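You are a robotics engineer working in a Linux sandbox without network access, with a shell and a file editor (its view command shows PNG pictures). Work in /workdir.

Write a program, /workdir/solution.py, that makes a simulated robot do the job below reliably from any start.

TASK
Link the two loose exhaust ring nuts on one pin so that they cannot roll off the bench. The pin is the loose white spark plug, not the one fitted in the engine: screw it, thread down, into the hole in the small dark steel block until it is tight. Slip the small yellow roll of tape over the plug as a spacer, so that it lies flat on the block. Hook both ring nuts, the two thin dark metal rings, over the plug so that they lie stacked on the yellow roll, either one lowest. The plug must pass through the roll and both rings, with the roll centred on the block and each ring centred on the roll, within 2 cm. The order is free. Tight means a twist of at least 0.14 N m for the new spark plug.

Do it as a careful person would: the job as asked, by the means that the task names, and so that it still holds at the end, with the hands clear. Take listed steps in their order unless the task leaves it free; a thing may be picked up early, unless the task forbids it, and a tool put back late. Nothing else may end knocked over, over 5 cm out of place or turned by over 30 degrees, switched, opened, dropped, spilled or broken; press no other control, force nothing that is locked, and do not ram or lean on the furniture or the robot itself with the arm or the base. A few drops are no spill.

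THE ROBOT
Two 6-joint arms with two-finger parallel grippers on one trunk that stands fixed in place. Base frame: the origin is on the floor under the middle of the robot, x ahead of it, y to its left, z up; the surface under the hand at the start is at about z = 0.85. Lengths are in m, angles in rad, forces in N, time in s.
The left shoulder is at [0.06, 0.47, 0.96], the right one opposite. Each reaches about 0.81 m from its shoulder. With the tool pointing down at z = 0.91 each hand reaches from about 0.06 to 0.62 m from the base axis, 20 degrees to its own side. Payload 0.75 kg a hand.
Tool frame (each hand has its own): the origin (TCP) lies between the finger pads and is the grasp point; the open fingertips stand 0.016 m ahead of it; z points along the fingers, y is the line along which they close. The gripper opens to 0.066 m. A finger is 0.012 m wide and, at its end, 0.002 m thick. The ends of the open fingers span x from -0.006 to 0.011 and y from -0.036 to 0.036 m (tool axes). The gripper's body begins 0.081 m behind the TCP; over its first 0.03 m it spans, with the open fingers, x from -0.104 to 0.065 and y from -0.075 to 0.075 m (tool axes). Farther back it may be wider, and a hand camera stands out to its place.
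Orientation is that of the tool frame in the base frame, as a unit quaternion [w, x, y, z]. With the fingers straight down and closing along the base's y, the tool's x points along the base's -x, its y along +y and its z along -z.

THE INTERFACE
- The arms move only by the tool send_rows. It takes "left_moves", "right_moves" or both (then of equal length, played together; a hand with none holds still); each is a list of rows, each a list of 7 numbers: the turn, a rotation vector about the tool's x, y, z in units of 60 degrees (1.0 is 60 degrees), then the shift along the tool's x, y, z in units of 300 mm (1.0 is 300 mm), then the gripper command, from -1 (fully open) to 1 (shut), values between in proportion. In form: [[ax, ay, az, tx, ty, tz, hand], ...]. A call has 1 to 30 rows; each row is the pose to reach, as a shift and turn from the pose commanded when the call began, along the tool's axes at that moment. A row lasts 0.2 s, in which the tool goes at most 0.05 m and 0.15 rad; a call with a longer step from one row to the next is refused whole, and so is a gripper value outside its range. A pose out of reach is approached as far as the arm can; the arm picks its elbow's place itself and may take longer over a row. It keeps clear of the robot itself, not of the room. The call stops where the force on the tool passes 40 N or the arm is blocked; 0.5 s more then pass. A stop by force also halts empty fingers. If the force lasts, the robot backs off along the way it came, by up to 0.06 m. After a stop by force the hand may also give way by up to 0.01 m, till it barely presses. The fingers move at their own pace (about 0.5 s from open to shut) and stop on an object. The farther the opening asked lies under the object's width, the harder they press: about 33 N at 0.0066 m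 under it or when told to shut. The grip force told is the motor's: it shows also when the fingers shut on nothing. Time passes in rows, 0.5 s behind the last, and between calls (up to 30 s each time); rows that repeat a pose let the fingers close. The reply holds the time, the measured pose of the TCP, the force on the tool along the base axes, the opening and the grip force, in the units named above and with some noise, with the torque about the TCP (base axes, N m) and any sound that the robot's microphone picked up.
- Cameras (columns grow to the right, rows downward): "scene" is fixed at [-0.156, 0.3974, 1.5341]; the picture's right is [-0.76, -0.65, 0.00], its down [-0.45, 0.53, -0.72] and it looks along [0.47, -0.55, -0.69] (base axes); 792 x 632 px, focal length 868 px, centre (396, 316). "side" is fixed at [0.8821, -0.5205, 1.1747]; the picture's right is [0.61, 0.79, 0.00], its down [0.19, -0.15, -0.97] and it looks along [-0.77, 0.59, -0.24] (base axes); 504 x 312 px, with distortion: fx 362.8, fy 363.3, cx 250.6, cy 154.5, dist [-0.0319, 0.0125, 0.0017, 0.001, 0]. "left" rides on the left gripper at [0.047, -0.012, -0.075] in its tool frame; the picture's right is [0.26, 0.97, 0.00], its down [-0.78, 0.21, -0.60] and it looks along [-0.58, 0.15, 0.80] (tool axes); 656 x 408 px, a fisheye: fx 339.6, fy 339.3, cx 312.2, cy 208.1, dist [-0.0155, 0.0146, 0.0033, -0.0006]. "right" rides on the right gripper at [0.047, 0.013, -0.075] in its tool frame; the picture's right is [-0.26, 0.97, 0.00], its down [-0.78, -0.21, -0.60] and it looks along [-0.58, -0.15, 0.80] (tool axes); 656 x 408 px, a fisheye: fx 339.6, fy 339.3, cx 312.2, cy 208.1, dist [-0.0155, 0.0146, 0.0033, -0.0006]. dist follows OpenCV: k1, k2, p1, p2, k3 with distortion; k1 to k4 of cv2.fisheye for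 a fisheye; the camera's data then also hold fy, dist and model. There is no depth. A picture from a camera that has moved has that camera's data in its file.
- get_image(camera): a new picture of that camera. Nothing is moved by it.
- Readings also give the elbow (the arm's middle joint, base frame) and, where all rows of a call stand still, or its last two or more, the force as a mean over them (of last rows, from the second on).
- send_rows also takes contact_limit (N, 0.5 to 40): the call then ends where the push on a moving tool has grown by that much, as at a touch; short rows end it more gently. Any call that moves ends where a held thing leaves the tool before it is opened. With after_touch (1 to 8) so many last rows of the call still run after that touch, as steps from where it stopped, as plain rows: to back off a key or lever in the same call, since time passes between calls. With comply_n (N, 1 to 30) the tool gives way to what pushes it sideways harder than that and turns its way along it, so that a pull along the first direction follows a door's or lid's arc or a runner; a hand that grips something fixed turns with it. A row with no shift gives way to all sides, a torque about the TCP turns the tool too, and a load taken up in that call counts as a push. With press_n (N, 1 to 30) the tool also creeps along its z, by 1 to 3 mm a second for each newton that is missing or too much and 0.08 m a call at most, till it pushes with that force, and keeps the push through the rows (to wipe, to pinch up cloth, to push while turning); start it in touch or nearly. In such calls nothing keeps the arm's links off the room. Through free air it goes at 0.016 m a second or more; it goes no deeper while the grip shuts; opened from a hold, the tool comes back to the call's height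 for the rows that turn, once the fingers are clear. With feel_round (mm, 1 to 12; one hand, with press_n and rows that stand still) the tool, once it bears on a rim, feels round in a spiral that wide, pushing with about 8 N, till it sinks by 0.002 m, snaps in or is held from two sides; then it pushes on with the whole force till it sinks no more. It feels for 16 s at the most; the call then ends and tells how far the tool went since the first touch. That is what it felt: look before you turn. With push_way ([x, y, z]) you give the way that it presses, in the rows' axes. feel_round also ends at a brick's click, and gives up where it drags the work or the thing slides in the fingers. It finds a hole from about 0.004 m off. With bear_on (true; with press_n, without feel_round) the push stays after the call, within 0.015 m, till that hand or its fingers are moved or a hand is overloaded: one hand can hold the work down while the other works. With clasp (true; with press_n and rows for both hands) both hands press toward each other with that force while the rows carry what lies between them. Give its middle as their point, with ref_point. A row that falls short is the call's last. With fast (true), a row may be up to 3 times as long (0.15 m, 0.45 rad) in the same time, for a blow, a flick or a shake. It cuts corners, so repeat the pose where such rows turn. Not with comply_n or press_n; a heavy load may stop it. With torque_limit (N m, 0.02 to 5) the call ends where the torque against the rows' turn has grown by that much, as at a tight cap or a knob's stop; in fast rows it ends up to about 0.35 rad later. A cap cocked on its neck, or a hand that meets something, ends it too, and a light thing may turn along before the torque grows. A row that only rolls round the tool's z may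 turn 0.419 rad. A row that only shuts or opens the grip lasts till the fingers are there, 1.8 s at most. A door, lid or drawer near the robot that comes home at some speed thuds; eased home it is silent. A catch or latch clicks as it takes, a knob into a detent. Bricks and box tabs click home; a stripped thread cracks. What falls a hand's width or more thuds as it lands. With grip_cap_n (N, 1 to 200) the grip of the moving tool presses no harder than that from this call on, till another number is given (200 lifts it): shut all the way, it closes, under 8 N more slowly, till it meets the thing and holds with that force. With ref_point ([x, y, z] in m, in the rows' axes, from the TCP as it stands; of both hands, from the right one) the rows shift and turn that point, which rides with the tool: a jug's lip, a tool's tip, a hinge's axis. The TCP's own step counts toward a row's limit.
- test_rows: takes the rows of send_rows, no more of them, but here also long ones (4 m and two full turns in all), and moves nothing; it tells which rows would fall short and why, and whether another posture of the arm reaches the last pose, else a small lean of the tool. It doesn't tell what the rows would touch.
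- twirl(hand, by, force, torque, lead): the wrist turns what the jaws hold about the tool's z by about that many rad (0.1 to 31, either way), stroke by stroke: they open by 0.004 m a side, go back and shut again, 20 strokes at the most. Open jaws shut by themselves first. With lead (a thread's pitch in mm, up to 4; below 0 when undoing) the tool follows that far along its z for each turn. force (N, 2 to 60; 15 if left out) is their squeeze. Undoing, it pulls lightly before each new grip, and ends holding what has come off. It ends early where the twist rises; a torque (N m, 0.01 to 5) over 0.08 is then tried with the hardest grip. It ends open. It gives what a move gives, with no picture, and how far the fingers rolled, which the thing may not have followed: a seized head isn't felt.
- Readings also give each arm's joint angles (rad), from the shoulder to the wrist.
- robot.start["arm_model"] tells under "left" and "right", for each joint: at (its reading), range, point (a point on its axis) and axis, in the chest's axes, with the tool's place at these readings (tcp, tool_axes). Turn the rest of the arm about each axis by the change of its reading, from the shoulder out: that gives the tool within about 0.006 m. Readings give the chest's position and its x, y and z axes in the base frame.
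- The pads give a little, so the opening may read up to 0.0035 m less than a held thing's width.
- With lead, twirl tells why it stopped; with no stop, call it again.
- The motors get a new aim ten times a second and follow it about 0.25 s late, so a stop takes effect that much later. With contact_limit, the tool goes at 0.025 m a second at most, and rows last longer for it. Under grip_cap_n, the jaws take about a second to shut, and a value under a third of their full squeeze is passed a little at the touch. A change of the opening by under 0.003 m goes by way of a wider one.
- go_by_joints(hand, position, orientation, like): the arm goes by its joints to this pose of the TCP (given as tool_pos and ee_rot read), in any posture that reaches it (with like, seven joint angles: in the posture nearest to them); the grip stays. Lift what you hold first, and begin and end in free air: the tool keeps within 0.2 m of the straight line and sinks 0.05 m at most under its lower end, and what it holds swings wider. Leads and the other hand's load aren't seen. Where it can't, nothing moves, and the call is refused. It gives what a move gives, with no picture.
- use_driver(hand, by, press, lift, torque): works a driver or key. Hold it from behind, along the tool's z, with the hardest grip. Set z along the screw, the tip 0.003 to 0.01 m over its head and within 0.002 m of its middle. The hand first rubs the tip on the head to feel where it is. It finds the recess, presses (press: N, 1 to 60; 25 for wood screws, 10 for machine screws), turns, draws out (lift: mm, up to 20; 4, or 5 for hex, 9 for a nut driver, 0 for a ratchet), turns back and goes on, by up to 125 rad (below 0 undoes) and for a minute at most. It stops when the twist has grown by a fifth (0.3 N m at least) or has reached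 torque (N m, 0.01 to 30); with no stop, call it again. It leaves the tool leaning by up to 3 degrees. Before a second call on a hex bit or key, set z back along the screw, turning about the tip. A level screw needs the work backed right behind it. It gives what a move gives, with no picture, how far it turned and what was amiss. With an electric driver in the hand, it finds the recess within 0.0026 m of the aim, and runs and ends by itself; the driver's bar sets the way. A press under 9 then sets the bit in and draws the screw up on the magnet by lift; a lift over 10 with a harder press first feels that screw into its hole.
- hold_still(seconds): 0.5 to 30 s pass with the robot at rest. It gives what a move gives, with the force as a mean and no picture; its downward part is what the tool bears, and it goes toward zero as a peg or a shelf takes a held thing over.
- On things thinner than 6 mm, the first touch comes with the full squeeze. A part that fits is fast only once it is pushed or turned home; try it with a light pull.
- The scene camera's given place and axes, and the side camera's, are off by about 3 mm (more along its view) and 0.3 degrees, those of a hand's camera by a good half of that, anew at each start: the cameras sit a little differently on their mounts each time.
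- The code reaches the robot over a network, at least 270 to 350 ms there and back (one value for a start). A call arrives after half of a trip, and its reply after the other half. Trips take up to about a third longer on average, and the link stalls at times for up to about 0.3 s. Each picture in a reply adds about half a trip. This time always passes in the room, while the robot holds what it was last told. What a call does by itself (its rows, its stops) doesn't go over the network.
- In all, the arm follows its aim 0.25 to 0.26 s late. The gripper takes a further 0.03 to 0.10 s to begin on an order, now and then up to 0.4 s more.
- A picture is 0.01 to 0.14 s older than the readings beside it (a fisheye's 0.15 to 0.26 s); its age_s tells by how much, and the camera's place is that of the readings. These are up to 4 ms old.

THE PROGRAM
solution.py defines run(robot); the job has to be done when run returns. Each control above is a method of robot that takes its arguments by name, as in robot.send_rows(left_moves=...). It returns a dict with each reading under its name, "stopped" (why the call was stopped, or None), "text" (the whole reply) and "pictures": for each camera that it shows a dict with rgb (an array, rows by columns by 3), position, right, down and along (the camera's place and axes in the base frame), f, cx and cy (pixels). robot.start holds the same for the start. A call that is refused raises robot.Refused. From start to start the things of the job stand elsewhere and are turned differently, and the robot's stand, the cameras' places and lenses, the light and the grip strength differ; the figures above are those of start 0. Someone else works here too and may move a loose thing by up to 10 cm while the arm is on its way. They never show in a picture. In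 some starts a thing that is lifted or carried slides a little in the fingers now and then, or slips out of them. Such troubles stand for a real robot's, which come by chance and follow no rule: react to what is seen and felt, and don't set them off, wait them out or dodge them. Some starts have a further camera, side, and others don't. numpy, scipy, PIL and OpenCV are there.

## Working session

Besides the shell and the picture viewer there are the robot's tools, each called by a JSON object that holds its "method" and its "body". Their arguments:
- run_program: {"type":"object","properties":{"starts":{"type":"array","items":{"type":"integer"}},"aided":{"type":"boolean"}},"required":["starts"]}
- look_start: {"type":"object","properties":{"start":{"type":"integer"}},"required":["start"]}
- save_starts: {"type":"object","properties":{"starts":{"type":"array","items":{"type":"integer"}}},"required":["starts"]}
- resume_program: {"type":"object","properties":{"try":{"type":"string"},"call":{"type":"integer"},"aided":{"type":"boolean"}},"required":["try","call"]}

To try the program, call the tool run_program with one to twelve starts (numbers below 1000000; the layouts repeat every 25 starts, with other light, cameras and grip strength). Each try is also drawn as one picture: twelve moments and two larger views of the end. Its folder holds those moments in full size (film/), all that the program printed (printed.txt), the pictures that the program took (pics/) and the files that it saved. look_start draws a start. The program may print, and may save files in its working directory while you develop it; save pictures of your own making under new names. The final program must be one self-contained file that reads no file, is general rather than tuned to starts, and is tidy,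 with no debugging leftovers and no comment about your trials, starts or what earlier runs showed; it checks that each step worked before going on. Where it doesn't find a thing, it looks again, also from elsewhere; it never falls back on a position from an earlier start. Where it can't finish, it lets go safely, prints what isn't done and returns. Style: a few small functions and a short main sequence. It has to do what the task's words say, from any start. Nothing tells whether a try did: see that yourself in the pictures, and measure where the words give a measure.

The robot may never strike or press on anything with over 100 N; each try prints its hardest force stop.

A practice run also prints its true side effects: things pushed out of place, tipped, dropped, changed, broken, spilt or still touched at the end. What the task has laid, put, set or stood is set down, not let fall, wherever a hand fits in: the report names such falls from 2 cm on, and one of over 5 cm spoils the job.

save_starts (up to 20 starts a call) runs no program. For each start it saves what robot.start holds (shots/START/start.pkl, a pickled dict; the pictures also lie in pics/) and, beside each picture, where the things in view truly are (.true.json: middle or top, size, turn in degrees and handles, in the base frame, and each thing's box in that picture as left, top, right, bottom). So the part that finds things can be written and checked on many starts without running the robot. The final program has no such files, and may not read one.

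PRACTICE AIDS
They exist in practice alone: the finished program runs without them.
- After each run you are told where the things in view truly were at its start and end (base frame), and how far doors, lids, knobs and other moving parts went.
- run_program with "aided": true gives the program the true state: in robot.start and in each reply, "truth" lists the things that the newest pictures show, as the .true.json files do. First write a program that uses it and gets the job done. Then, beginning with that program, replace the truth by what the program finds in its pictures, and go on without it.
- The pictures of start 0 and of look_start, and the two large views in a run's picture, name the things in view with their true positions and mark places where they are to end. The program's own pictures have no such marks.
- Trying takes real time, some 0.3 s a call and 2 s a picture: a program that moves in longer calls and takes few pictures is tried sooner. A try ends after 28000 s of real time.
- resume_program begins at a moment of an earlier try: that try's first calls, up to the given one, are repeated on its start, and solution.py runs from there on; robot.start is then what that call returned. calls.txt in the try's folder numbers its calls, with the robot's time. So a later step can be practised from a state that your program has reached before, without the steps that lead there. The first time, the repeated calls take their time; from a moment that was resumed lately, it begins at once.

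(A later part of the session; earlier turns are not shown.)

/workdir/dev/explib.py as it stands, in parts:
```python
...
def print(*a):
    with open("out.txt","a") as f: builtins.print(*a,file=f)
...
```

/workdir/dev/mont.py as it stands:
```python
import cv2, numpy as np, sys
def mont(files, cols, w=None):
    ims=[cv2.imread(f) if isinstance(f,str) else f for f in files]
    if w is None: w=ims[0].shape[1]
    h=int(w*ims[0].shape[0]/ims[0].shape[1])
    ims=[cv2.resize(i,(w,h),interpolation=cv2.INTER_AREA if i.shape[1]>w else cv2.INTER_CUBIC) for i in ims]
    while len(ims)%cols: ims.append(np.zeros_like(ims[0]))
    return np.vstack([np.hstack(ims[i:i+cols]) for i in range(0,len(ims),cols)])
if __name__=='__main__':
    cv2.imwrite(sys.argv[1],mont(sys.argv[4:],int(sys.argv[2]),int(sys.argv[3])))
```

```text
truly, at the start (base frame, m): spark plug stand middle [0.423, 0.024, 0.861], turned -110.0 degrees; insulating tape middle [0.659, -0.111, 0.86], turned -110.0 degrees; exhaust ring nut middle [0.402, 0.121, 0.855], turned -9.0 degrees; exhaust ring nut middle [0.416, 0.19, 0.855], turned 142.0 degrees; drive sprocket middle [0.439, 0.307, 0.929], turned to 0.0 degrees (shut 0.0, open 360.0); black air filter middle [0.496, 0.337, 1.068], turned -91.0 degrees; new spark plug middle [0.44, -0.1, 0.887], turned -90.0 degrees; air box cover middle [0.497, 0.338, 1.079], turned -91.0 degrees; oil filler cap middle [0.556, 0.278, 1.029], turned -90.0 degrees; gear lever middle [0.416, 0.325, 0.865], turned to -0.0 degrees (shut 0.0, open 24.0); yellow-edged page middle [0.507, 0.239, 0.85], its own corners [[0.39, 0.391, 0.85], [0.374, 0.101, 0.85], [0.623, 0.087, 0.85], [0.64, 0.377, 0.85]], 100% lying open; flywheel middle [0.441, 0.419, 0.924], turned to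 0.4 degrees (shut 0.0, open 360.0); moped engine middle [0.525, 0.37, 0.953], turned -90.0 degrees; advert page middle [0.487, 0.34, 0.85], its own corners [[0.346, 0.458, 0.85], [0.339, 0.233, 0.853], [0.628, 0.223, 0.85], [0.636, 0.447, 0.85]], 100% lying open; sale page middle [0.524, -0.215, 0.85], its own corners [[0.376, -0.068, 0.85], [0.372, -0.357, 0.854], [0.671, -0.363, 0.85], [0.676, -0.073, 0.85]], 100% lying open; black saddle middle [0.711, 0.105, 0.986], turned -91.0 degrees
truly, at the end (base frame, m): spark plug stand middle [0.421, 0.02, 0.861], turned -138.0 degrees; insulating tape middle [0.422, 0.022, 0.881], turned -52.0 degrees; exhaust ring nut middle [0.422, 0.019, 0.895], turned -55.0 degrees; exhaust ring nut middle [0.421, 0.019, 0.904], turned 54.0 degrees; air box cover middle [0.497, 0.338, 1.079], turned -91.0 degrees; black air filter middle [0.496, 0.337, 1.068], turned -91.0 degrees; drive sprocket middle [0.439, 0.307, 0.929], turned to 0.0 degrees (shut 0.0, open 360.0); flywheel middle [0.441, 0.419, 0.924], turned to 0.4 degrees (shut 0.0, open 360.0); gear lever middle [0.416, 0.325, 0.865], turned to -0.0 degrees (shut 0.0, open 24.0); oil filler cap middle [0.556, 0.278, 1.029], turned -90.0 degrees; moped engine middle [0.525, 0.37, 0.953], turned -90.0 degrees
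truly, parts that move: drive sprocket turns from 0 (shut) to 360 (open) degrees: 0 at the start, 0 to 0 on the way, 0 at the end; gear lever turns from 0 (shut) to 24 (open) degrees: -0 at the start, -0 to -0 on the way, -0 at the end; flywheel turns from 0 (shut) to 360 (open) degrees: 0.4 at the start, 0.4 to 0.4 on the way, 0.4 at the end; brake arm turns from 0 (shut) to 25 (open) degrees: -0 at the start, -0 to -0 on the way, -0 at the end; right red clip turns from 0 (shut) to 80 (open) degrees: -0 at the start, -0 to -0 on the way, -0 at the end; left red clip turns from 0 (shut) to 80 (open) degrees: -0 at the start, -0 to -0 on the way, -0 at the end; yellow latch turns from 0 (shut) to 80 (open) degrees: -0 at the start, -0 to -0 on the way, -0 at the end; tool box lid turns from 0 (shut) to 100 (open) degrees: -0 at the start, -0 to -0 on the way, -0 at the end
Done.

start 122: the program ran to its end; ended at 610 s after 280 calls; force stops 0; side effects: none; picture: runs/027_start122/film.png
truly, at the start (base frame, m): spark plug stand middle [0.364, -0.051, 0.861], turned -57.0 degrees; insulating tape middle [0.478, -0.073, 0.859], turned 132.0 degrees; exhaust ring nut middle [0.282, 0.053, 0.854], turned -66.0 degrees; exhaust ring nut middle [0.292, 0.138, 0.855], turned -153.0 degrees; new spark plug middle [0.34, -0.15, 0.887], turned -90.0 degrees; drive sprocket middle [0.339, 0.257, 0.929], turned to 0.0 degrees (shut 0.0, open 360.0); oil filler cap middle [0.456, 0.228, 1.029], turned -90.0 degrees; black air filter middle [0.396, 0.287, 1.068], turned -91.0 degrees; air box cover middle [0.397, 0.288, 1.079], turned -91.0 degrees; yellow-edged page middle [0.407, 0.189, 0.85], its own corners [[0.29, 0.341, 0.85], [0.274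, 0.052, 0.85], [0.523, 0.037, 0.85], [0.54, 0.327, 0.85]], 100% lying open; gear lever middle [0.316, 0.275, 0.865], turned to -0.0 degrees (shut 0.0, open 24.0); sale page middle [0.424, -0.265, 0.85], its own corners [[0.276, -0.118, 0.85], [0.272, -0.407, 0.854], [0.571, -0.413, 0.85], [0.576, -0.123, 0.85]], 100% lying open; moped engine middle [0.425, 0.32, 0.953], turned -90.0 degrees; advert page middle [0.387, 0.29, 0.85], its own corners [[0.246, 0.408, 0.85], [0.239, 0.183, 0.853], [0.528, 0.173, 0.85], [0.536, 0.397, 0.85]], 100% lying open; flywheel middle [0.341, 0.369, 0.924], turned to 0.4 degrees (shut 0.0, open 360.0); black saddle middle [0.609, 0.055, 0.986], turned -91.0 degrees
truly, at the end (base frame, m): spark plug stand middle [0.363, -0.053, 0.861], turned -64.0 degrees; insulating tape middle [0.364, -0.048, 0.881], turned 102.0 degrees; exhaust ring nut middle [0.365, -0.052, 0.895], turned -82.0 degrees; exhaust ring nut middle [0.364, -0.052, 0.904], turned -140.0 degrees; air box cover middle [0.397, 0.288, 1.079], turned -91.0 degrees; black air filter middle [0.396, 0.287, 1.068], turned -91.0 degrees; flywheel middle [0.341, 0.369, 0.924], turned to 0.4 degrees (shut 0.0, open 360.0); drive sprocket middle [0.339, 0.257, 0.929], turned to 0.0 degrees (shut 0.0, open 360.0); gear lever middle [0.316, 0.275, 0.865], turned to -0.0 degrees (shut 0.0, open 24.0); oil filler cap middle [0.456, 0.228, 1.029], turned -90.0 degrees; moped engine middle [0.425, 0.32, 0.953], turned -90.0 degrees; sale page middle [0.424, -0.265, 0.85], its own corners [[0.276, -0.118, 0.85], [0.272, -0.408, 0.854], [0.571, -0.413, 0.85], [0.576, -0.123, 0.85]], 100% lying open; advert page middle [0.387, 0.29, 0.85], its own corners [[0.246, 0.408, 0.85], [0.239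, 0.183, 0.853], [0.528, 0.173, 0.85], [0.536, 0.397, 0.85]], 100% lying open; rusty footrest bar middle [0.382, 0.527, 0.859], turned -90.0 degrees; brake arm middle [0.562, 0.344, 1.033], turned to -0.0 degrees (shut 0.0, open 25.0); yellow-edged page middle [0.407, 0.189, 0.85], its own corners [[0.29, 0.341, 0.85], [0.273, 0.052, 0.85], [0.523, 0.037, 0.852], [0.54, 0.327, 0.85]], 100% lying open
truly, parts that move: drive sprocket turns from 0 (shut) to 360 (open) degrees: 0 at the start, 0 to 0 on the way, 0 at the end; gear lever turns from 0 (shut) to 24 (open) degrees: -0 at the start, -0 to -0 on the way, -0 at the end; flywheel turns from 0 (shut) to 360 (open) degrees: 0.4 at the start, 0.4 to 0.4 on the way, 0.4 at the end; brake arm turns from 0 (shut) to 25 (open) degrees: -0 at the start, -0 to -0 on the way, -0 at the end; yellow latch turns from 0 (shut) to 80 (open) degrees: -0 at the start, -0 to -0 on the way, -0 at the end; right red clip turns from 0 (shut) to 80 (open) degrees: -0 at the start, -0 to -0 on the way, -0 at the end; left red clip turns from 0 (shut) to 80 (open) degrees: -0 at the start, -0 to -0 on the way, -0 at the end; tool box lid turns from 0 (shut) to 100 (open) degrees: -0 at the start, -0 to -0 on the way, -0 at the end
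Done.

start 123: the program ran to its end; ended at 638 s after 292 calls; force stops 0; side effects: none; picture: runs/027_start123/film.png
truly, at the start (base frame, m): spark plug stand middle [0.431, -0.064, 0.861], turned 77.0 degrees; insulating tape middle [0.512, -0.275, 0.86], turned -30.0 degrees; exhaust ring nut middle [0.428, 0.097, 0.855], turned 167.0 degrees; exhaust ring nut middle [0.416, 0.14, 0.855], turned 142.0 degrees; new spark plug middle [0.44, -0.15, 0.887], turned -90.0 degrees; drive sprocket middle [0.439, 0.257, 0.929], turned to 0.0 degrees (shut 0.0, open 360.0); black air filter middle [0.496, 0.287, 1.068], turned -91.0 degrees; air box cover middle [0.497, 0.288, 1.079], turned -91.0 degrees; gear lever middle [0.416, 0.275, 0.865], turned to -0.0 degrees (shut 0.0, open 24.0); oil filler cap middle [0.556, 0.228, 1.029], turned -90.0 degrees; yellow-edged page middle [0.507, 0.189, 0.85], its own corners [[0.39, 0.341, 0.85], [0.374, 0.052, 0.85], [0.623, 0.037, 0.85], [0.64, 0.327, 0.85]], 100% lying open; flywheel middle [0.441, 0.369, 0.924], turned to 0.4 degrees (shut 0.0, open 360.0); moped engine middle [0.525, 0.32, 0.953], turned -90.0 degrees; advert page middle [0.487, 0.29, 0.85], its own corners [[0.346, 0.408, 0.85], [0.339, 0.183, 0.853], [0.628, 0.173, 0.85], [0.636, 0.397, 0.85]], 100% lying open; sale page middle [0.524, -0.265, 0.85], its own corners [[0.376, -0.118, 0.85], [0.372, -0.407, 0.854], [0.671, -0.413, 0.85], [0.676, -0.123, 0.85]], 100% lying open; black saddle middle [0.707, 0.055, 0.986], turned -90.0 degrees
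truly, at the end (base frame, m): spark plug stand middle [0.431, -0.063, 0.861], turned 72.0 degrees; insulating tape middle [0.433, -0.063, 0.881], turned -25.0 degrees; exhaust ring nut middle [0.433, -0.062, 0.895], turned 154.0 degrees; exhaust ring nut middle [0.428, -0.063, 0.904], turned 49.0 degrees; air box cover middle [0.497, 0.288, 1.079], turned -91.0 degrees; black air filter middle [0.496, 0.287, 1.068], turned -91.0 degrees; flywheel middle [0.441, 0.369, 0.924], turned to 0.4 degrees (shut 0.0, open 360.0); drive sprocket middle [0.439, 0.257, 0.929], turned to 0.0 degrees (shut 0.0, open 360.0); gear lever middle [0.416, 0.275, 0.865], turned to -0.0 degrees (shut 0.0, open 24.0); moped engine middle [0.525, 0.32, 0.953], turned -90.0 degrees; sale page middle [0.524, -0.265, 0.85], its own corners [[0.376, -0.118, 0.85], [0.372, -0.407, 0.854], [0.671, -0.413, 0.85], [0.676, -0.123, 0.85]], 100% lying open
truly, parts that move: drive sprocket turns from 0 (shut) to 360 (open) degrees: 0 at the start, 0 to 0 on the way, 0 at the end; gear lever turns from 0 (shut) to 24 (open) degrees: -0 at the start, -0 to -0 on the way, -0 at the end; flywheel turns from 0 (shut) to 360 (open) degrees: 0.4 at the start, 0.4 to 0.4 on the way, 0.4 at the end; brake arm turns from 0 (shut) to 25 (open) degrees: -0 at the start, -0 to -0 on the way, -0 at the end; left red clip turns from 0 (shut) to 80 (open) degrees: -0 at the start, -0 to -0 on the way, -0 at the end; yellow latch turns from 0 (shut) to 80 (open) degrees: -0 at the start, -0 to -0 on the way, -0 at the end; right red clip turns from 0 (shut) to 80 (open) degrees: -0 at the start, -0 to -0 on the way, -0 at the end; tool box lid turns from 0 (shut) to 100 (open) degrees: -0 at the start, -0 to -0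 on the way, -0 at the end
Done.
```

```bash
cd /workdir; cmp solution.py dev/final_v26.py && echo same; ls runs/027_start119 runs/027_start119/film; ls runs/027_start119/pics | wc -l; head -c 1500 runs/027_start119/calls.txt; echo; grep -n "^def \|^class " solution.py
```

```text
same
runs/027_start119:
calls.txt
film
film.png
pics
printed.txt
solution.py

runs/027_start119/film:
00_0s.png
01_24s.png
02_50s.png
03_76s.png
04_135s.png
05_168s.png
06_228s.png
07_288s.png
08_358s.png
09_447s.png
10_555s.png
11_666s.png
106
1 2.9 s send_rows
2 5.3 s send_rows
3 5.7 s get_image
4 7.5 s send_rows
5 7.8 s get_image
6 9.6 s send_rows
7 9.9 s get_image
8 11.7 s send_rows
9 12.0 s get_image
10 13.8 s send_rows
11 14.1 s get_image
12 17.1 s send_rows
13 17.4 s get_image
14 20.8 s send_rows
15 21.1 s get_image
16 23.5 s send_rows
17 23.8 s get_image
18 26.4 s send_rows
19 26.8 s get_image
20 30.9 s send_rows
21 31.3 s get_image
22 34.5 s send_rows
23 34.8 s get_image
24 37.8 s send_rows
25 39.4 s send_rows
26 39.7 s get_image
27 41.5 s send_rows
28 41.8 s get_image
29 43.6 s send_rows
30 43.9 s get_image
31 45.7 s send_rows
32 46.0 s get_image
33 47.9 s send_rows
34 48.2 s get_image
35 50.0 s send_rows
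36 50.3 s get_image
37 54.3 s send_rows
38 54.6 s get_image
39 57.0 s send_rows
40 57.4 s get_image
41 60.8 s send_rows
42 61.1 s get_image
43 64.5 s send_rows
44 64.8 s get_image
45 69.4 s send_rows
46 69.7 s get_image
47 73.1 s send_rows
48 73.5 s get_image
49 75.6 s send_rows
50 76.0 s get_image
51 78.0 s send_rows
52 78.3 s get_image
53 111.8 s send_rows
54 112.2 s get_image
55 114.3 s send_rows
56 115.9 s send_rows
57 117.4 s send_rows
58 119.4 s send_rows
59 122.9 s send_rows
60 123.2 s get_image
61 124.9 s send_rows
62 126.8 s send_rows
63 128.2 s send_rows
64 129.6 s send_rows
65 130.8 s send_rows
66 132.1 s send_rows
67 133.3 s send_rows
68 134.5 s send_rows
69 136.1 s send_rows
70 142.4 s send_rows
71 143.6 s send_rows
72 145.0 s send_rows
73 146.8 s send_rows
74 150.4 s send_rows
75 150.8 s get
62:class Setback(Exception):
68:def turn(vector):
72:def turn_vector(matrix):
76:def unit(v):
80:def apply(matrix, v):
84:def attitude(heading, lean):
89:def lying(heading, pitch):
94:def bearing(direction):
101:class Arm:
249:def camera_frame(picture):
254:class Shot:
292:def pick(image, uv):
298:def bench_grid(low, high, step, z):
305:def bench_marks(shot):
320:def common_marks(a, b):
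331:def calibrate(arms, shots):
364:def arcs(radius, height, pieces, start=0, end=360):
370:def edges(corners, pieces):
376:def flanks(radius, low, high, pieces=1):
381:class Shape:
408:def match(shape, shots, R, p, reach):
435:def fit(shape, shots, R, p, shift, tilt=(0, 0, 0), axes=np.eye(3), about=0.0):
449:def search(shape, shots, places, levels, pitches=()):
466:def surface_points(shot, shots):
494:def large_pieces(cells, count):
499:def height_map(clouds):
511:def open_places(heights, seen):
520:class Thing:
534:class Job:
591:def hand_points(arm, opening):
603:def risk(job, arm, R, p, opening, work=None, near=None):
626:def rate(job, arm, work, stations, opening, leans=LEANS, headings=None):
634:def safest(choices, doing):
642:def sweeps(R, costs, extras):
649:def grip_place(R, thing, foot):
655:def taking_stations(R, thing, foot):
662:def placing_stations(R, job, arm, thing):
671:def viewing_station(R, job, arm):
676:def rate_taking(job, arm, thing, foot, *attitudes):
680:def rate_placing(job, arm, thing, lean):
684:def takings(job, arm, thing):
694:def grips(job, thing):
701:def righting_grips(job, thing, pose=None):
716:def laying_grips(job, thing):
726:def turning_sweeps(job):
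736:def travel(job, arm, R, p, opening=None):
757:def fly(job, arm, R, p):
765:def park(job, arm):
770:def take_turn(job, arm):
776:def survey(job, shift):
787:def spot(thing, shots, *searches):
796:def spot_block(job, shots):
809:def spot_plug(job, shots):
818:def spot_hoop(job, thing, shots):
829:def spot_things(job, shots):
840:def take_stock(job, attempt):
853:def confirm(job, thing, shots):
866:def see_stack(job, arm):
881:def glance(arm):
892:def check_hold(arm, shot):
904:def upright(arm, R, foot):
911:def foot_of(arm):
916:def pick_up(job, thing, options=grips):
940:def placing_axes(job, arm, lean):
945:def press_down(arm, R, foot, press, wobble=0):
960:def let_go(arm, opening):
969:def put_back(job, arm):
982:def clear_hands(job):
999:def stand_up(job):
1012:def insert_plug(job):
1035:def swing(job, arm, R, span, pull=0 * UP):
1046:def pivot(before, after):
1053:def stroke(job, arm, path, stepwise):
1067:def turn_until_tight(job, arm, R, span):
1093:def screw_plug(job):
1114:def slip_over(job, thing):
1129:def stack(job, thing):
1145:def next_ring(job):
1153:def work(job):
1166:def report(job):
1173:def run(robot):
```

View /workdir/runs/027_start119/film.png

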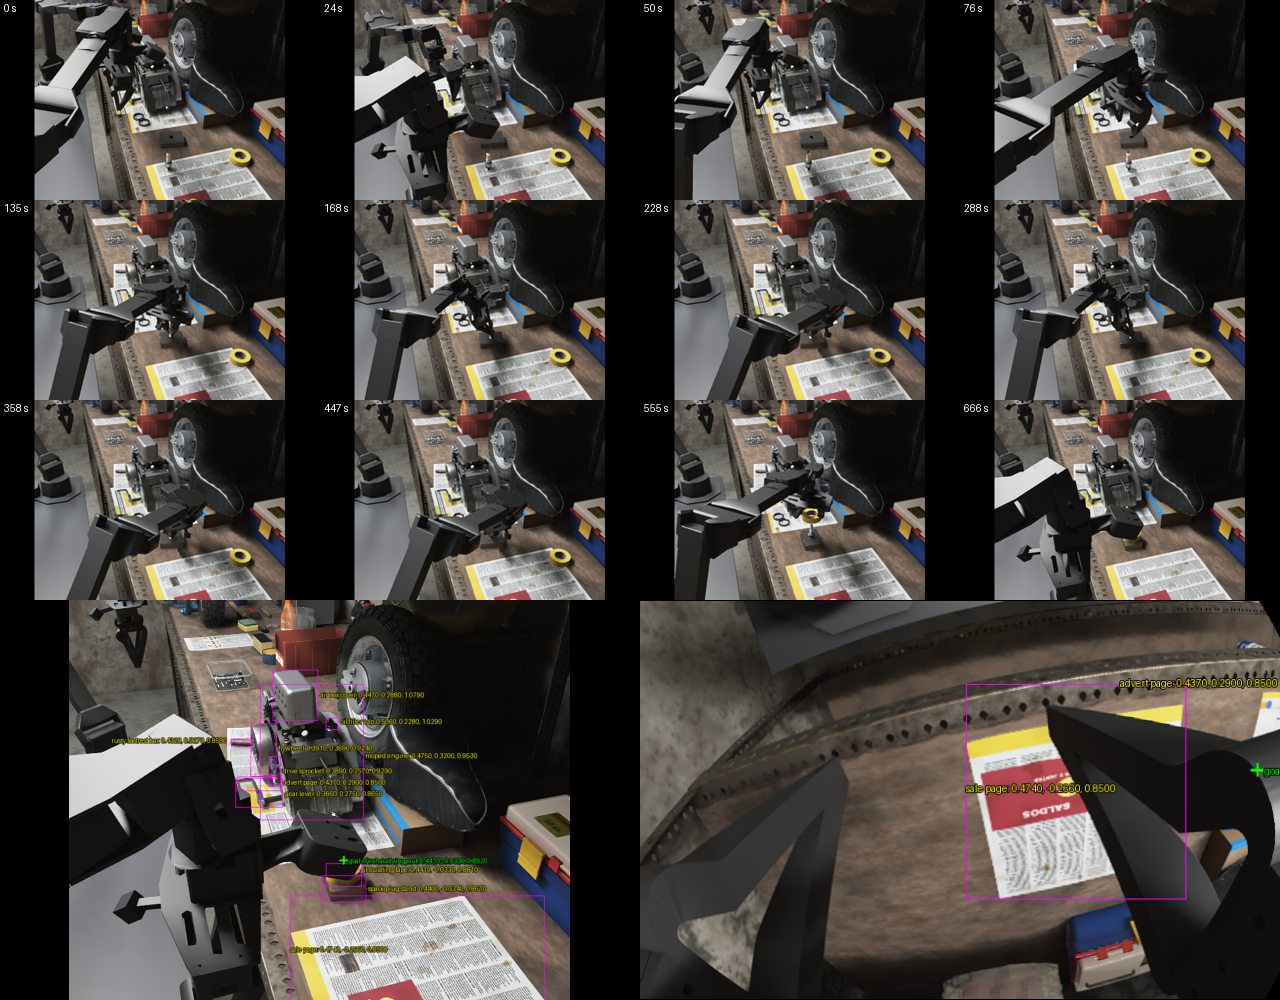

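View /workdir/runs/027_start120/film.png

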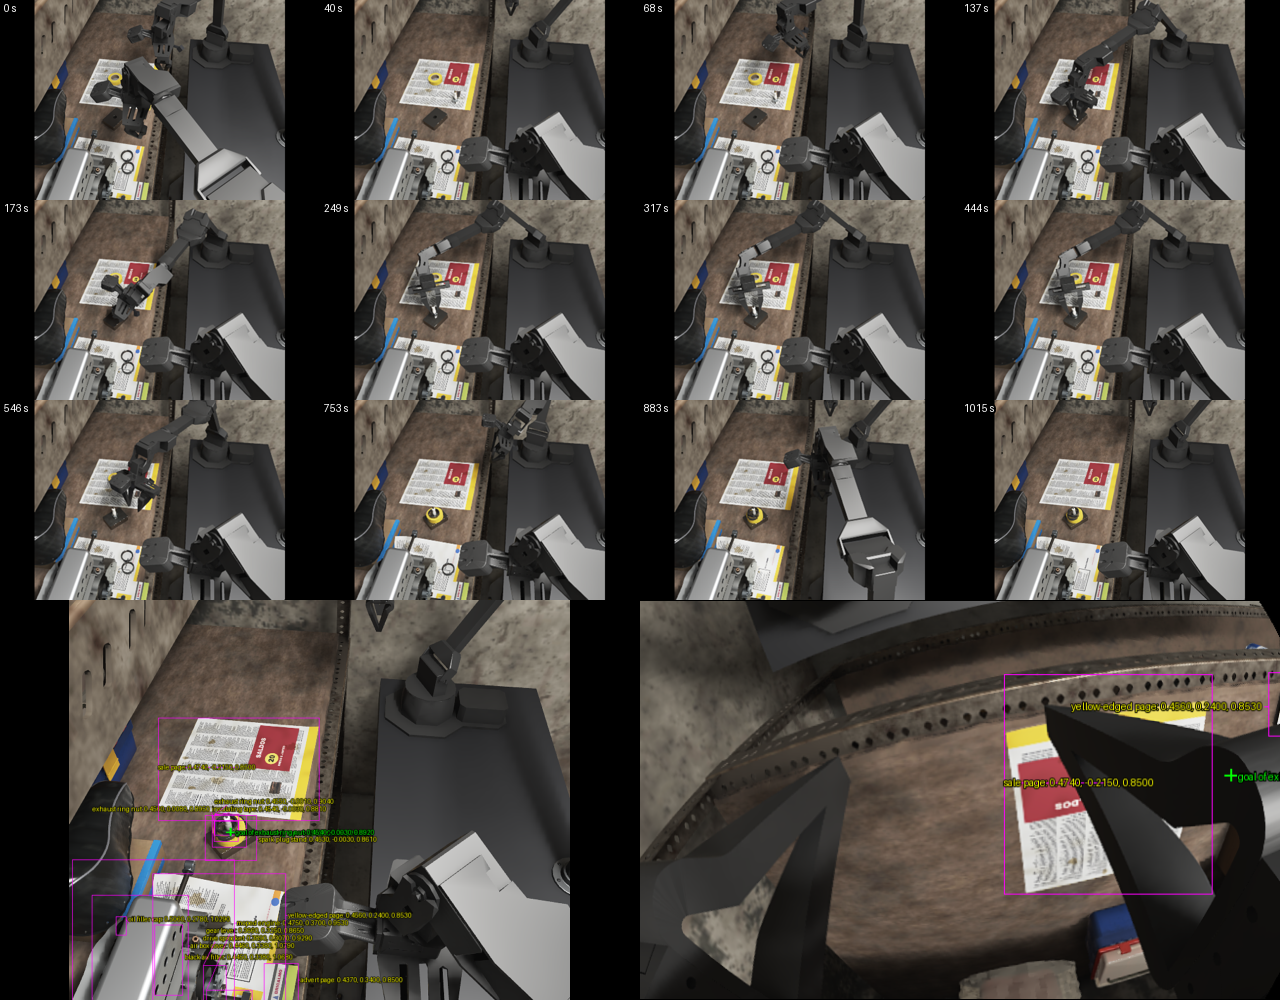

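```bash
cd /workdir; sed -n 1,62p solution.py; sed -n 875,1188p solution.py
```

```text
"""Screw the loose spark plug into the steel block, then stack the tape and both ring nuts over it.

Both hands first photograph the bench. These pictures calibrate the arms, map what stands in the way and show where
the loose things are. Each thing is found anew from close by before it is taken or built on, and each step is checked.
After a setback the hands clear, everything is looked for again and the work goes on from where it stands.
"""
import cv2
import numpy as np
from scipy import ndimage
from scipy.optimize import least_squares
from scipy.spatial.transform import Rotation

# The bench, and the edges of the cells in which the room above it is mapped.
BENCH, PAPER = 0.85, 0.8505
UP = np.array([0.0, 0.0, 1.0])
CELL = 0.006
ROOM = [np.arange(low, high, CELL) for low, high in ((0.21, 0.78), (-0.5, 0.5), (0.835, 1.17))]

# The six joints that move: how far friction and weight let them trail (rad), and how stiff they are (N m / rad).
JOINTS = [0, 1, 3, 4, 5, 6]
FRICTION = np.array([2.0, 5.0, 7.0, 2.0, 3.0, 3.0]) * 1e-3
FRICTION_PER_REACH, SAG_PER_REACH = np.outer([0.028, 0.055], np.eye(6)[1])
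STIFFNESS = np.array([170.0, 270.0, 440.0, 50.0, 125.0, 15.0])

# How far an arm may be off its model: its joints' zeros, its shoulder's place and turn, its camera's turn and place.
ERROR_SIZE = np.repeat([0.05, 0.008, 0.004, 0.003, 0.002], [6, 3, 3, 3, 3])

# The hand in the tool frame: its widest opening, the corners of a finger, and grids of points on its body.
JAW = 0.066
FINGER = np.array([[7, 0, 17], [-5, 0, 17], [7, 3, 17], [8, 45, -22], [-18, 8, -50], [22, 12, -50], [22, 45, -50],
                   [-25, 14, -75], [-25, 60, -75], [10, 14, -75]]) * 1e-3
BODY = [((-0.04, 0, 0.04), np.linspace(-0.075, 0.075, 5), (-0.081, -0.11)),
        ((-0.104, -0.07, 0.065), (-0.05, 0, 0.05), (-0.081, -0.15)),
        ((-0.04, 0.04), (-0.04, 0.04), (-0.19, -0.23))]

# The tool's attitudes (degrees) and the detours that planning chooses from.
LEANS, HEADINGS = np.array([0, 10, 20, 30, 38, 45]), np.arange(-130, 131, 10)
BOWS = np.array([[0, 0, 0], [0, 0, 0.03], [-0.03, 0, 0.05], [-0.06, 0, 0.02], [-0.06, 0, 0.08], [-0.1, 0, 0.12]])

# Where a hand waits, and where it takes pictures of the bench: x, y, z, heading, lean.
PARK = {"left": np.array([0.16, 0.36, 1.16]), "right": np.array([0.2, -0.4, 1.12])}
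SURVEY = {
    "left": [(0.24, 0.27, 1.12, 0, 0), (0.28, 0.21, 1.11, 0, 0), (0.24, 0.15, 1.10, 0, 0), (0.28, 0.09, 1.08, 0, 0),
             (0.24, 0.03, 1.07, 0, 0), (0.30, 0.04, 1.03, -45, 25), (0.29, 0.10, 1.05, -100, 0),
             (0.29, -0.02, 1.04, -70, 10), (0.29, 0.10, 1.06, -40, -10), (0.26, 0.10, 1.07, 45, 0),
             (0.26, 0.12, 1.03, 0, 30)],
    "right": [(0.24, -0.34, 1.10, 0, 0), (0.29, -0.29, 1.10, 0, 0), (0.24, -0.23, 1.10, 0, 0),
              (0.29, -0.17, 1.09, 0, 0), (0.24, -0.11, 1.09, 0, 0), (0.27, -0.05, 1.07, 0, 0),
              (0.29, 0.0, 1.05, 75, 10), (0.31, -0.12, 1.03, 45, 25), (0.31, -0.22, 1.03, 100, 0),
              (0.31, -0.22, 1.03, 40, -15), (0.31, -0.22, 1.03, -55, 0), (0.28, -0.24, 1.02, 0, 30),
              (0.38, -0.18, 1.05, 15, 10), (0.40, -0.28, 1.05, 25, 10)]}

# The thread's pitch, and the height of the plug's foot when it is screwed home and when it stands in the hole's mouth.
PITCH, SEAT, MOUTH = 0.00125, BENCH + 0.0075, BENCH + 0.02
PRESS = 15  # N on the plug, so that the block does not turn with it
TIGHT = 0.16  # N m above the twist of the free-running plug
FAINT = 0.32  # the least match at which a thing counts as seen where it is expected
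TOO_RISKY = 40  # the risk from which on a pose is not gone to
ATTEMPTS = 10


class Setback(Exception):
        job.follow_plug()
        if stayed:
            return shots
    raise Setback("the block keeps moving")


def glance(arm):
    """Take a picture, see in it how a held thing sits in the fingers now, and leave that thing out of it."""
    shot = arm.look()
    if arm.held:
        check_hold(arm, shot)
        R, p = arm.pose(shot.q)
        rims = np.vstack([arcs(arm.held.radius + 0.001, height, 4) for height in (0, arm.held.height)]).reshape(-1, 3)
        shot.blank(p + (arm.held_p + rims @ arm.held_R.T) @ R.T)
    return shot


def check_hold(arm, shot):
    thing, (R, p) = arm.held, arm.pose(shot.q)
    start = thing.shape, [shot], R @ arm.held_R, p + R @ arm.held_p
    level = np.column_stack([np.cross(R[:, 1], UP), R[:, 1], UP])
    still = fit(*start, (0.0007, 0.0004, 0.0003), (0.01, 0.01, 0), level, thing.hold)
    slid = fit(*start, (0.001, 0.0004, 0.004), (0.01, 0.03, 0), level, thing.hold)
    axes, foot, _ = slid if slid[2] > still[2] + 0.08 else still
    arm.held_R, arm.held_p = R.T @ axes, R.T @ (foot - p)


# ---------------------------------------------------------------- carrying

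def upright(arm, R, foot):
    """The tool pose, near the axes R, in which the held thing stands upright at foot."""
    axis = R @ arm.held_R[:, 2]
    R = turn(np.cross(axis, UP) / np.sinc(np.arccos(min(axis[2], 1)) / np.pi)) @ R
    return R, foot - R @ arm.held_p


def foot_of(arm):
    R, p = arm.pose()
    return p + R @ arm.held_p


def pick_up(job, thing, options=grips):
    """Take a thing with the safest of the grips; tells the arm, and how that grip is to put it down."""
    for _ in range(3):
        arm, R, placing = safest(options(job, thing), f"take the {thing.name}")
        take_turn(job, arm)
        travel(job, arm, R, taking_stations(R, thing, thing.p)[0], thing.opening)
        if confirm(job, thing, [arm.look()]):
            break
    else:
        raise Setback(f"the {thing.name} keeps moving")
    look, short, grip = taking_stations(R, thing, thing.p)
    arm.settle(R, short, 0.002)
    arm.settle(R, grip, step=0.01)
    arm.grip(0)
    if abs(arm.gap - thing.width) > 0.004:
        raise Setback(f"the fingers have missed the {thing.name}")
    axes, p = arm.pose()
    arm.held, arm.held_R, arm.held_p = thing, axes.T @ thing.R, axes.T @ (thing.p - p) * [1, 0, 1]
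    arm.held_gap, arm.origin = arm.gap, (R, thing.p)
    arm.plan(arm.line(R, grip + 0.02 * UP)[:-1])
    arm.move(R, look)
    return arm, placing


def placing_axes(job, arm, lean):
    R, costs = rate_placing(job, arm, arm.held, lean)
    return safest(zip(costs[0], R[0]), f"bring the {arm.held.name} to the block")[0]


def press_down(arm, R, foot, press, wobble=0):
    """Press the held thing onto foot, circling wider and wider up to wobble; tells how far above foot it stays."""
    R, p = upright(arm, R, foot - 0.002 * UP)
    path = arm.line(R, p, 0.003)
    arm.plan(path[:-1])
    if wobble:
        angles = np.arange(1, 25) * np.pi / 4
        radii = wobble * np.minimum(1, angles / (4 * np.pi))
        circles = np.c_[radii * np.cos(angles), radii * np.sin(angles), 0 * angles]
        arm.plan(arm.solve(R, p + circles, path[-1]), press=press)
    arm.plan(path[-1:] * 2, press=press)
    arm.go(free=False)
    return foot_of(arm)[2] - foot[2]


def let_go(arm, opening):
    """Ease the grip, so that the pads don't flick the thing, open the fingers and draw them back."""
    R, p = arm.pose()
    arm.held = None
    arm.grip(0, squeeze=1.5)
    arm.grip(opening, squeeze=1.5)
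    arm.move(R, p - 0.06 * R[:, 2])


def put_back(job, arm):
    """Lower the held thing to its origin step by step till it bears, as it may hang lower than it seems."""
    thing, (R, foot) = arm.held, arm.origin
    travel(job, arm, *upright(arm, R, foot + 0.05 * UP))
    glance(arm)
    arm.settle(*upright(arm, R, foot + 0.045 * UP), 0.002)
    for height in np.arange(0.04, -0.012, -0.005):
        if press_down(arm, R, foot + height * UP, 4) > 0.001:
            break
    thing.R, thing.p = upright(arm, R, foot)[0] @ arm.held_R, foot
    let_go(arm, thing.opening)


def clear_hands(job):
    """Bring both hands away from the work, empty."""
    for arm in job.arms:
        arm.rows = []
        R, p = arm.pose()
        if p[2] < BENCH + 0.1:
            if not arm.held:
                arm.grip(np.clip(arm.gap + 0.015, 0.04, JAW))
            arm.move(R, np.r_[p[:2], BENCH + 0.11], 0.015)
        if arm.held:
            put_back(job, arm)
    for arm in sorted(job.arms, key=lambda arm: arm.pose()[1][2]):
        park(job, arm)


# ---------------------------------------------------------------- the plug

def stand_up(job):
    """Stand the fallen plug on a clear place. Where it lies awkwardly for that, it is first laid down there."""
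    plug, fallen = job.plug, job.fallen
    if min(grip[0] for grip in righting_grips(job, fallen)) > 12:
        arm, R = pick_up(job, fallen, laying_grips)
        arm.origin = R, job.clearing()
        put_back(job, arm)
    arm, R = pick_up(job, fallen, righting_grips)
    arm.held_R, arm.held_p = arm.held_R @ TOPPLED, arm.held_p + arm.held_R @ LYING_PLUG.foot
    arm.held, arm.origin, fallen.p = plug, (R, job.clearing()), None
    put_back(job, arm)


def insert_plug(job):
    """Stand the plug in the block's hole, where it sinks a little lower than on the block's face."""
    arm, lean = pick_up(job, job.plug)
    for _ in range(3):
        R = placing_axes(job, arm, lean)
        travel(job, arm, R, placing_stations(R, job, arm, job.plug)[0])
        if confirm(job, job.block, [glance(arm)]):
            break
    else:
        raise Setback("the block keeps moving")
    beside = job.top() + 0.018 * unit((foot_of(arm) - job.top()) * [1, 1, 0])
    arm.settle(*upright(arm, R, beside + 0.005 * UP), 0.002)
    for _ in range(2):
        arm.held_p -= press_down(arm, R, beside, 7) * arm.pose()[0][2]
    arm.move(*upright(arm, R, beside + 0.005 * UP))
    arm.settle(*upright(arm, R, job.top() + 0.003 * UP), 0.0007)
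    if not any(press_down(arm, R, job.top(), 7, wobble) < -0.0009 for wobble in (0, 0.003, 0.005)):
        raise Setback("the plug has not found the hole")
    job.inserted, job.plug.p = True, np.r_[foot_of(arm)[:2], MOUTH]
    job.follow_plug()
    let_go(arm, job.plug.opening)


def swing(job, arm, R, span, pull=0 * UP):
    """Joint positions, 15 degrees apart, that turn the tool from the axes R clockwise about the plug.
    A leaning tool, which tends to drag the block, also pulls it."""
    angles = np.linspace(0, span, round(span / np.radians(15)) + 1)
    axes = turn(-np.outer(angles, UP)) @ R
    places = grip_place(axes, job.plug, job.plug.p) + np.outer(angles / span, pull)
    first = arm.reach(R, places[0])
    clockwise = -np.sign(arm.chain(first, arm.error)[2][2]) * np.eye(6)[5]
    return first + np.outer(angles, clockwise) if R[2, 2] < -0.999 else arm.solve(axes, places, first)


def pivot(before, after):
    """The upright axis about which the fingertips have turned between two poses of the tool."""
    start, end = (p[:2] + 0.012 * R[:2, 2] for R, p in (before, after))
    spin = turn(turn_vector(after[0] @ before[0].T) * UP)[:2, :2]
    return np.linalg.solve(np.eye(2) - spin, end - spin @ start)


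def stroke(job, arm, path, stepwise):
    """Turn the gripped plug along the path, pressing so that the block stays; tells the twist at each stop."""
    path = path + arm.q - path[0]
    arm.plan(path[:1])
    arm.plan(path[:1], press=PRESS)
    for steps in np.array_split(path[1:], len(path) - 1 if stepwise else 1):
        if abs(arm.gap - job.plug.width) > 0.003:
            raise Setback("the fingers have missed the plug's flats")
        arm.plan(steps, press=PRESS)
        arm.go(free=False)
        axis = arm.pose()[0][:, 2]
        yield arm.reply[arm.side + "_wrist_torque"] @ axis / axis[2]


def turn_until_tight(job, arm, R, span):
    """Stroke after stroke, the last ones in steps, till the twist has twice been TIGHT above its usual."""
    plug, high = job.plug, 0
    for _ in range(round(14 * 2 * np.pi / span)):
        arm.settle(R, grip_place(R, plug, plug.p), 0.002)
        arm.grip(0)
        gripped, homeward = arm.pose(), 2 * (job.block.p - plug.p).clip(-0.006, 0.006) * [1, 1, 0]
        stepwise = high > 0 or plug.p[2] < SEAT + 1.2 * PITCH
        for twist in stroke(job, arm, swing(job, arm, R, span, homeward), stepwise):
            if twist > np.median(job.free_twists) + TIGHT:
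                high += 1
            else:
                high = max(0, high - 0.25)
                job.free_twists.append(twist)
            if high > 1:
                return
        plug.p[:2] += 0.5 * (pivot(gripped, arm.pose()) - plug.p[:2])
        plug.p[2] = max(SEAT, plug.p[2] - PITCH * span / (2 * np.pi))
        path = swing(job, arm, R, span)
        arm.plan([arm.q])
        arm.plan([arm.q], 0.034)
        arm.plan([*path[-2::-1], path[0]])
        arm.go()
    raise Setback("the plug does not get tight")


def screw_plug(job):
    plug = job.plug
    arm = safest(turning_sweeps(job), "turn the plug")[0]
    take_turn(job, arm)
    see_stack(job, arm)
    first, last = safest(((cost, *ends) for cost, own, *ends in turning_sweeps(job) if own is arm), "turn the plug")
    travel(job, arm, first, grip_place(first, plug, plug.p + 0.055 * UP), plug.opening)
    arm.settle(first, grip_place(first, plug, plug.p), step=0.015)
    turn_until_tight(job, arm, first, np.linalg.norm(turn_vector(first @ last.T)))
    job.tight = True
    job.follow_plug()
    let_go(arm, plug.opening)
    seat = fit(plug.shape, see_stack(job, arm), plug.R, plug.p, (0.002, 0.002, 0.002))[1]
    if seat[2] > SEAT + 0.004:
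        job.tight = False
        raise Setback("the plug is not down on its seat")
    plug.p[2] = SEAT


# ---------------------------------------------------------------- the stack

def slip_over(job, thing):
    """Bring a thing over the plug and lay it on what is there; tells the arm."""
    arm, lean = pick_up(job, thing)
    see_stack(job, arm)
    R = placing_axes(job, arm, lean)
    travel(job, arm, *upright(arm, R, job.block.p + 0.1 * UP))
    glance(arm)
    arm.settle(*upright(arm, R, job.block.p + 0.088 * UP), 0.002)
    arm.settle(*upright(arm, R, job.top() + 0.02 * UP), 0.0015)
    arm.settle(*upright(arm, R, job.top() + 0.001 * UP), 0.0012, 0.008)
    thing.p = foot_of(arm)
    let_go(arm, thing.opening)
    return arm


def stack(job, thing):
    """Add a thing to the stack, unless it has fallen onto it, and see that the stack's rim has risen by its height."""
    if thing.p is None:
        arm = safest(turning_sweeps(job), "look at the block")[0]
        take_turn(job, arm)
    else:
        arm = slip_over(job, thing)
    shots = see_stack(job, arm)
    below, above = (fit(RIM, shots, np.eye(3), job.top() + height * UP, (0.002, 0.002, 0.0005))[2]
                    for height in (0, thing.height))
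    if above < max(FAINT, below - 0.025):
        raise Setback(f"the {thing.name} does not lie on the stack")
    job.stack.append(thing)
    job.follow_plug()


def next_ring(job):
    """Of the rings not yet stacked, one that is nowhere on the bench, or else the one that is easiest to take."""
    loose = [ring for ring in job.rings if ring not in job.stack]
    return min(loose, key=lambda ring: 0 if ring.p is None else min(grip[0] for grip in grips(job, ring)))


# ---------------------------------------------------------------- the job

def work(job):
    if job.fallen.p is not None:
        stand_up(job)
    if not job.inserted:
        insert_plug(job)
    if not job.tight:
        screw_plug(job)
    if job.tape not in job.stack:
        stack(job, job.tape)
    while len(job.stack) < 4:
        stack(job, next_ring(job))


def report(job):
    steps = {"the plug is not tight in the block": job.tight, "the tape is not on the block": job.tape in job.stack,
             "the rings are not both on the tape": len(job.stack) == 4}
    missing = [step for step, done in steps.items() if not done]
    print("Not done: " + "; ".join(missing) if missing else "Done.")


def run(robot):
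    job, troubles = Job(robot), (Setback, robot.Refused, ValueError)
    for attempt in range(ATTEMPTS):
        try:
            if attempt:
                clear_hands(job)
            take_stock(job, attempt)
            work(job)
            break
        except troubles as trouble:
            print("Setback:", trouble)
    try:
        clear_hands(job)
    except troubles as trouble:
        print("The hands may not be clear:", trouble)
    report(job)
```

```bash
cd /workdir; awk '{d=$2-p; p=$2; printf "%s:%s(%.1f)%s ", $1,$2,d,($4=="get_image"?"I":"")}' runs/027_start119/calls.txt | fold -w 200; echo; ls runs/027_start119/pics | tr '\n' ' '
```

```text
1:2.9(2.9) 2:5.3(2.4) 3:5.7(0.4)I 4:7.5(1.8) 5:7.8(0.3)I 6:9.6(1.8) 7:9.9(0.3)I 8:11.7(1.8) 9:12.0(0.3)I 10:13.8(1.8) 11:14.1(0.3)I 12:17.1(3.0) 13:17.4(0.3)I 14:20.8(3.4) 15:21.1(0.3)I 16:23.5(2.4) 1
7:23.8(0.3)I 18:26.4(2.6) 19:26.8(0.4)I 20:30.9(4.1) 21:31.3(0.4)I 22:34.5(3.2) 23:34.8(0.3)I 24:37.8(3.0) 25:39.4(1.6) 26:39.7(0.3)I 27:41.5(1.8) 28:41.8(0.3)I 29:43.6(1.8) 30:43.9(0.3)I 31:45.7(1.8)
 32:46.0(0.3)I 33:47.9(1.9) 34:48.2(0.3)I 35:50.0(1.8) 36:50.3(0.3)I 37:54.3(4.0) 38:54.6(0.3)I 39:57.0(2.4) 40:57.4(0.4)I 41:60.8(3.4) 42:61.1(0.3)I 43:64.5(3.4) 44:64.8(0.3)I 45:69.4(4.6) 46:69.7(0.
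3)I 47:73.1(3.4) 48:73.5(0.4)I 49:75.6(2.1) 50:76.0(0.4)I 51:78.0(2.0) 52:78.3(0.3)I 53:111.8(33.5) 54:112.2(0.4)I 55:114.3(2.1) 56:115.9(1.6) 57:117.4(1.5) 58:119.4(2.0) 59:122.9(3.5) 60:123.2(0.3)I 
61:124.9(1.7) 62:126.8(1.9) 63:128.2(1.4) 64:129.6(1.4) 65:130.8(1.2) 66:132.1(1.3) 67:133.3(1.2) 68:134.5(1.2) 69:136.1(1.6) 70:142.4(6.3) 71:143.6(1.2) 72:145.0(1.4) 73:146.8(1.8) 74:150.4(3.6) 75:1
50.8(0.4)I 76:154.4(3.6) 77:154.7(0.3)I 78:158.7(4.0) 79:160.6(1.9) 80:161.8(1.2) 81:163.2(1.4) 82:167.6(4.4) 83:172.7(5.1) 84:174.1(1.4) 85:178.5(4.4) 86:183.6(5.1) 87:185.0(1.4) 88:189.4(4.4) 89:194
.4(5.0) 90:196.1(1.7) 91:200.7(4.6) 92:205.7(5.0) 93:207.3(1.6) 94:211.7(4.4) 95:216.8(5.1) 96:218.2(1.4) 97:222.6(4.4) 98:227.7(5.1) 99:229.1(1.4) 100:233.5(4.4) 101:238.6(5.1) 102:240.0(1.4) 103:244
.4(4.4) 104:249.5(5.1) 105:250.9(1.4) 106:255.3(4.4) 107:260.4(5.1) 108:261.8(1.4) 109:266.2(4.4) 110:271.3(5.1) 111:272.7(1.4) 112:277.1(4.4) 113:282.1(5.0) 114:283.6(1.5) 115:288.0(4.4) 116:293.1(5.
1) 117:294.5(1.4) 118:298.9(4.4) 119:303.9(5.0) 120:305.4(1.5) 121:309.9(4.5) 122:314.9(5.0) 123:316.3(1.4) 124:320.8(4.5) 125:325.8(5.0) 126:327.2(1.4) 127:331.7(4.5) 128:336.7(5.0) 129:338.2(1.5) 13
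0:342.6(4.4) 131:347.6(5.0) 132:349.0(1.4) 133:353.5(4.5) 134:358.5(5.0) 135:359.9(1.4) 136:364.3(4.4) 137:369.4(5.1) 138:370.8(1.4) 139:375.2(4.4) 140:380.2(5.0) 141:381.7(1.5) 142:386.1(4.4) 143:391
.1(5.0) 144:392.6(1.5) 145:397.0(4.4) 146:402.0(5.0) 147:403.4(1.4) 148:407.9(4.5) 149:412.9(5.0) 150:414.4(1.5) 151:418.8(4.4) 152:423.8(5.0) 153:425.2(1.4) 154:429.7(4.5) 155:434.7(5.0) 156:436.1(1.
4) 157:440.7(4.6) 158:445.5(4.8) 159:446.9(1.4) 160:451.4(4.5) 161:456.2(4.8) 162:457.6(1.4) 163:459.2(1.6) 164:460.5(1.3) 165:461.7(1.2) 166:462.9(1.2) 167:464.1(1.2) 168:465.4(1.3) 169:466.6(1.2) 17
0:467.8(1.2) 171:472.8(5.0) 172:474.3(1.5) 173:475.9(1.6) 174:477.1(1.2) 175:478.4(1.3) 176:479.6(1.2) 177:480.8(1.2) 178:482.0(1.2) 179:483.2(1.2) 180:484.4(1.2) 181:489.5(5.1) 182:490.9(1.4) 183:492
.6(1.7) 184:493.8(1.2) 185:495.1(1.3) 186:496.3(1.2) 187:497.5(1.2) 188:498.7(1.2) 189:499.9(1.2) 190:501.1(1.2) 191:505.8(4.7) 192:507.2(1.4) 193:508.9(1.7) 194:510.1(1.2) 195:511.3(1.2) 196:512.5(1.
2) 197:513.7(1.2) 198:514.9(1.2) 199:516.1(1.2) 200:517.6(1.5) 201:519.4(1.8) 202:522.9(3.5) 203:523.2(0.3)I 204:526.8(3.6) 205:527.1(0.3)I 206:534.2(7.1) 207:534.5(0.3)I 208:536.5(2.0) 209:538.1(1.6)
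 210:539.3(1.2) 211:541.3(2.0) 212:543.1(1.8) 213:546.6(3.5) 214:546.9(0.3)I 215:550.5(3.6) 216:550.9(0.4)I 217:554.9(4.0) 218:555.1(0.2)I 219:556.6(1.5) 220:558.2(1.6) 221:559.9(1.7) 222:561.1(1.2) 2
23:562.5(1.4) 224:564.3(1.8) 225:567.8(3.5) 226:568.1(0.3)I 227:571.8(3.7) 228:572.1(0.3)I 229:577.9(5.8) 230:578.2(0.3)I 231:580.1(1.9) 232:581.5(1.4) 233:583.5(2.0) 234:585.3(1.8) 235:588.7(3.4) 236
:589.0(0.3)I 237:592.7(3.7) 238:593.0(0.3)I 239:597.0(4.0) 240:597.3(0.3)I 241:598.8(1.5) 242:600.2(1.4) 243:601.8(1.6) 244:603.0(1.2) 245:605.0(2.0) 246:606.8(1.8) 247:610.2(3.4) 248:610.6(0.4)I 249:
614.2(3.6) 250:614.5(0.3)I 251:619.4(4.9) 252:619.7(0.3)I 253:621.6(1.9) 254:623.2(1.6) 255:624.5(1.3) 256:625.7(1.2) 257:627.3(1.6) 258:629.4(2.1) 259:632.8(3.4) 260:633.1(0.3)I 261:636.8(3.7) 262:63
7.1(0.3)I 263:641.0(3.9) 264:641.3(0.3)I 265:642.7(1.4) 266:644.0(1.3) 267:645.2(1.2) 268:646.8(1.6) 269:648.0(1.2) 270:649.6(1.6) 271:651.5(1.9) 272:655.0(3.5) 273:655.3(0.3)I 274:658.9(3.6) 275:659.
2(0.3)I 276:665.5(6.3) 
000_left.json 000_left.png 000_right.json 000_right.png 000_scene.json 000_scene.png 000_side.json 000_side.png 004_left.json 004_left.png 006_left.json 006_left.png 008_left.json 008_left.png 011_left.json 011_left.png 013_left.json 013_left.png 016_left.json 016_left.png 018_left.json 018_left.png 021_left.json 021_left.png 023_left.json 023_left.png 026_left.json 026_left.png 028_left.json 028_left.png 032_right.json 032_right.png 034_right.json 034_right.png 037_right.json 037_right.png 039_right.json 039_right.png 041_right.json 041_right.png 044_right.json 044_right.png 046_right.json 046_right.png 049_right.json 049_right.png 051_right.json 051_right.png 054_right.json 054_right.png 056_right.json 056_right.png 059_right.json 059_right.png 062_right.json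 062_right.png 064_right.json 064_right.png 067_right.json 067_right.png 074_right.json 074_right.png 093_right.json 093_right.png 095_right.json 095_right.png 242_right.json 242_right.png 245_right.json 245_right.png 247_right.json 247_right.png 254_right.json 254_right.png 256_right.json 256_right.png 259_right.json 259_right.png 267_right.json 267_right.png 269_right.json 269_right.png 271_right.json 271_right.png 278_right.json 278_right.png 280_right.json 280_right.png 282_right.json 282_right.png 290_right.json 290_right.png 292_right.json 292_right.png 295_right.json 295_right.png 303_right.json 303_right.png 305_right.json 305_right.png 307_right.json 307_right.png 317_right.json 317_right.png 319_right.json 319_right.png 
```

```bash
cd /workdir; python3 - <<'E'
import cv2, numpy as np, glob, sys
sys.path.insert(0,'dev')
from mont import mont
fs=sorted(glob.glob('runs/027_start119/film/*.png'))
ims=[]
for f in fs:
    im=cv2.imread(f); h,w=im.shape[:2]
    s=w/640
    cx,cy=int(346*s),int(280*s)
    c=im[cy-int(60*s):cy+int(45*s),cx-int(70*s):cx+int(70*s)]
    c=cv2.resize(c,(420,315),interpolation=cv2.INTER_CUBIC)
    c=(255*(c/255.)**0.7).astype(np.uint8)
    cv2.putText(c,f.split('_')[-1],(5,20),0,0.7,(0,255,0),2)
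    ims.append(c)
cv2.imwrite('dev/b119.png',mont(ims,4))
print(im.shape)
E
python3 dev/mont.py dev/c119.png 2 656 runs/027_start119/pics/{074,095,242,245}_right.png
```

```text
(400, 640, 3)
```

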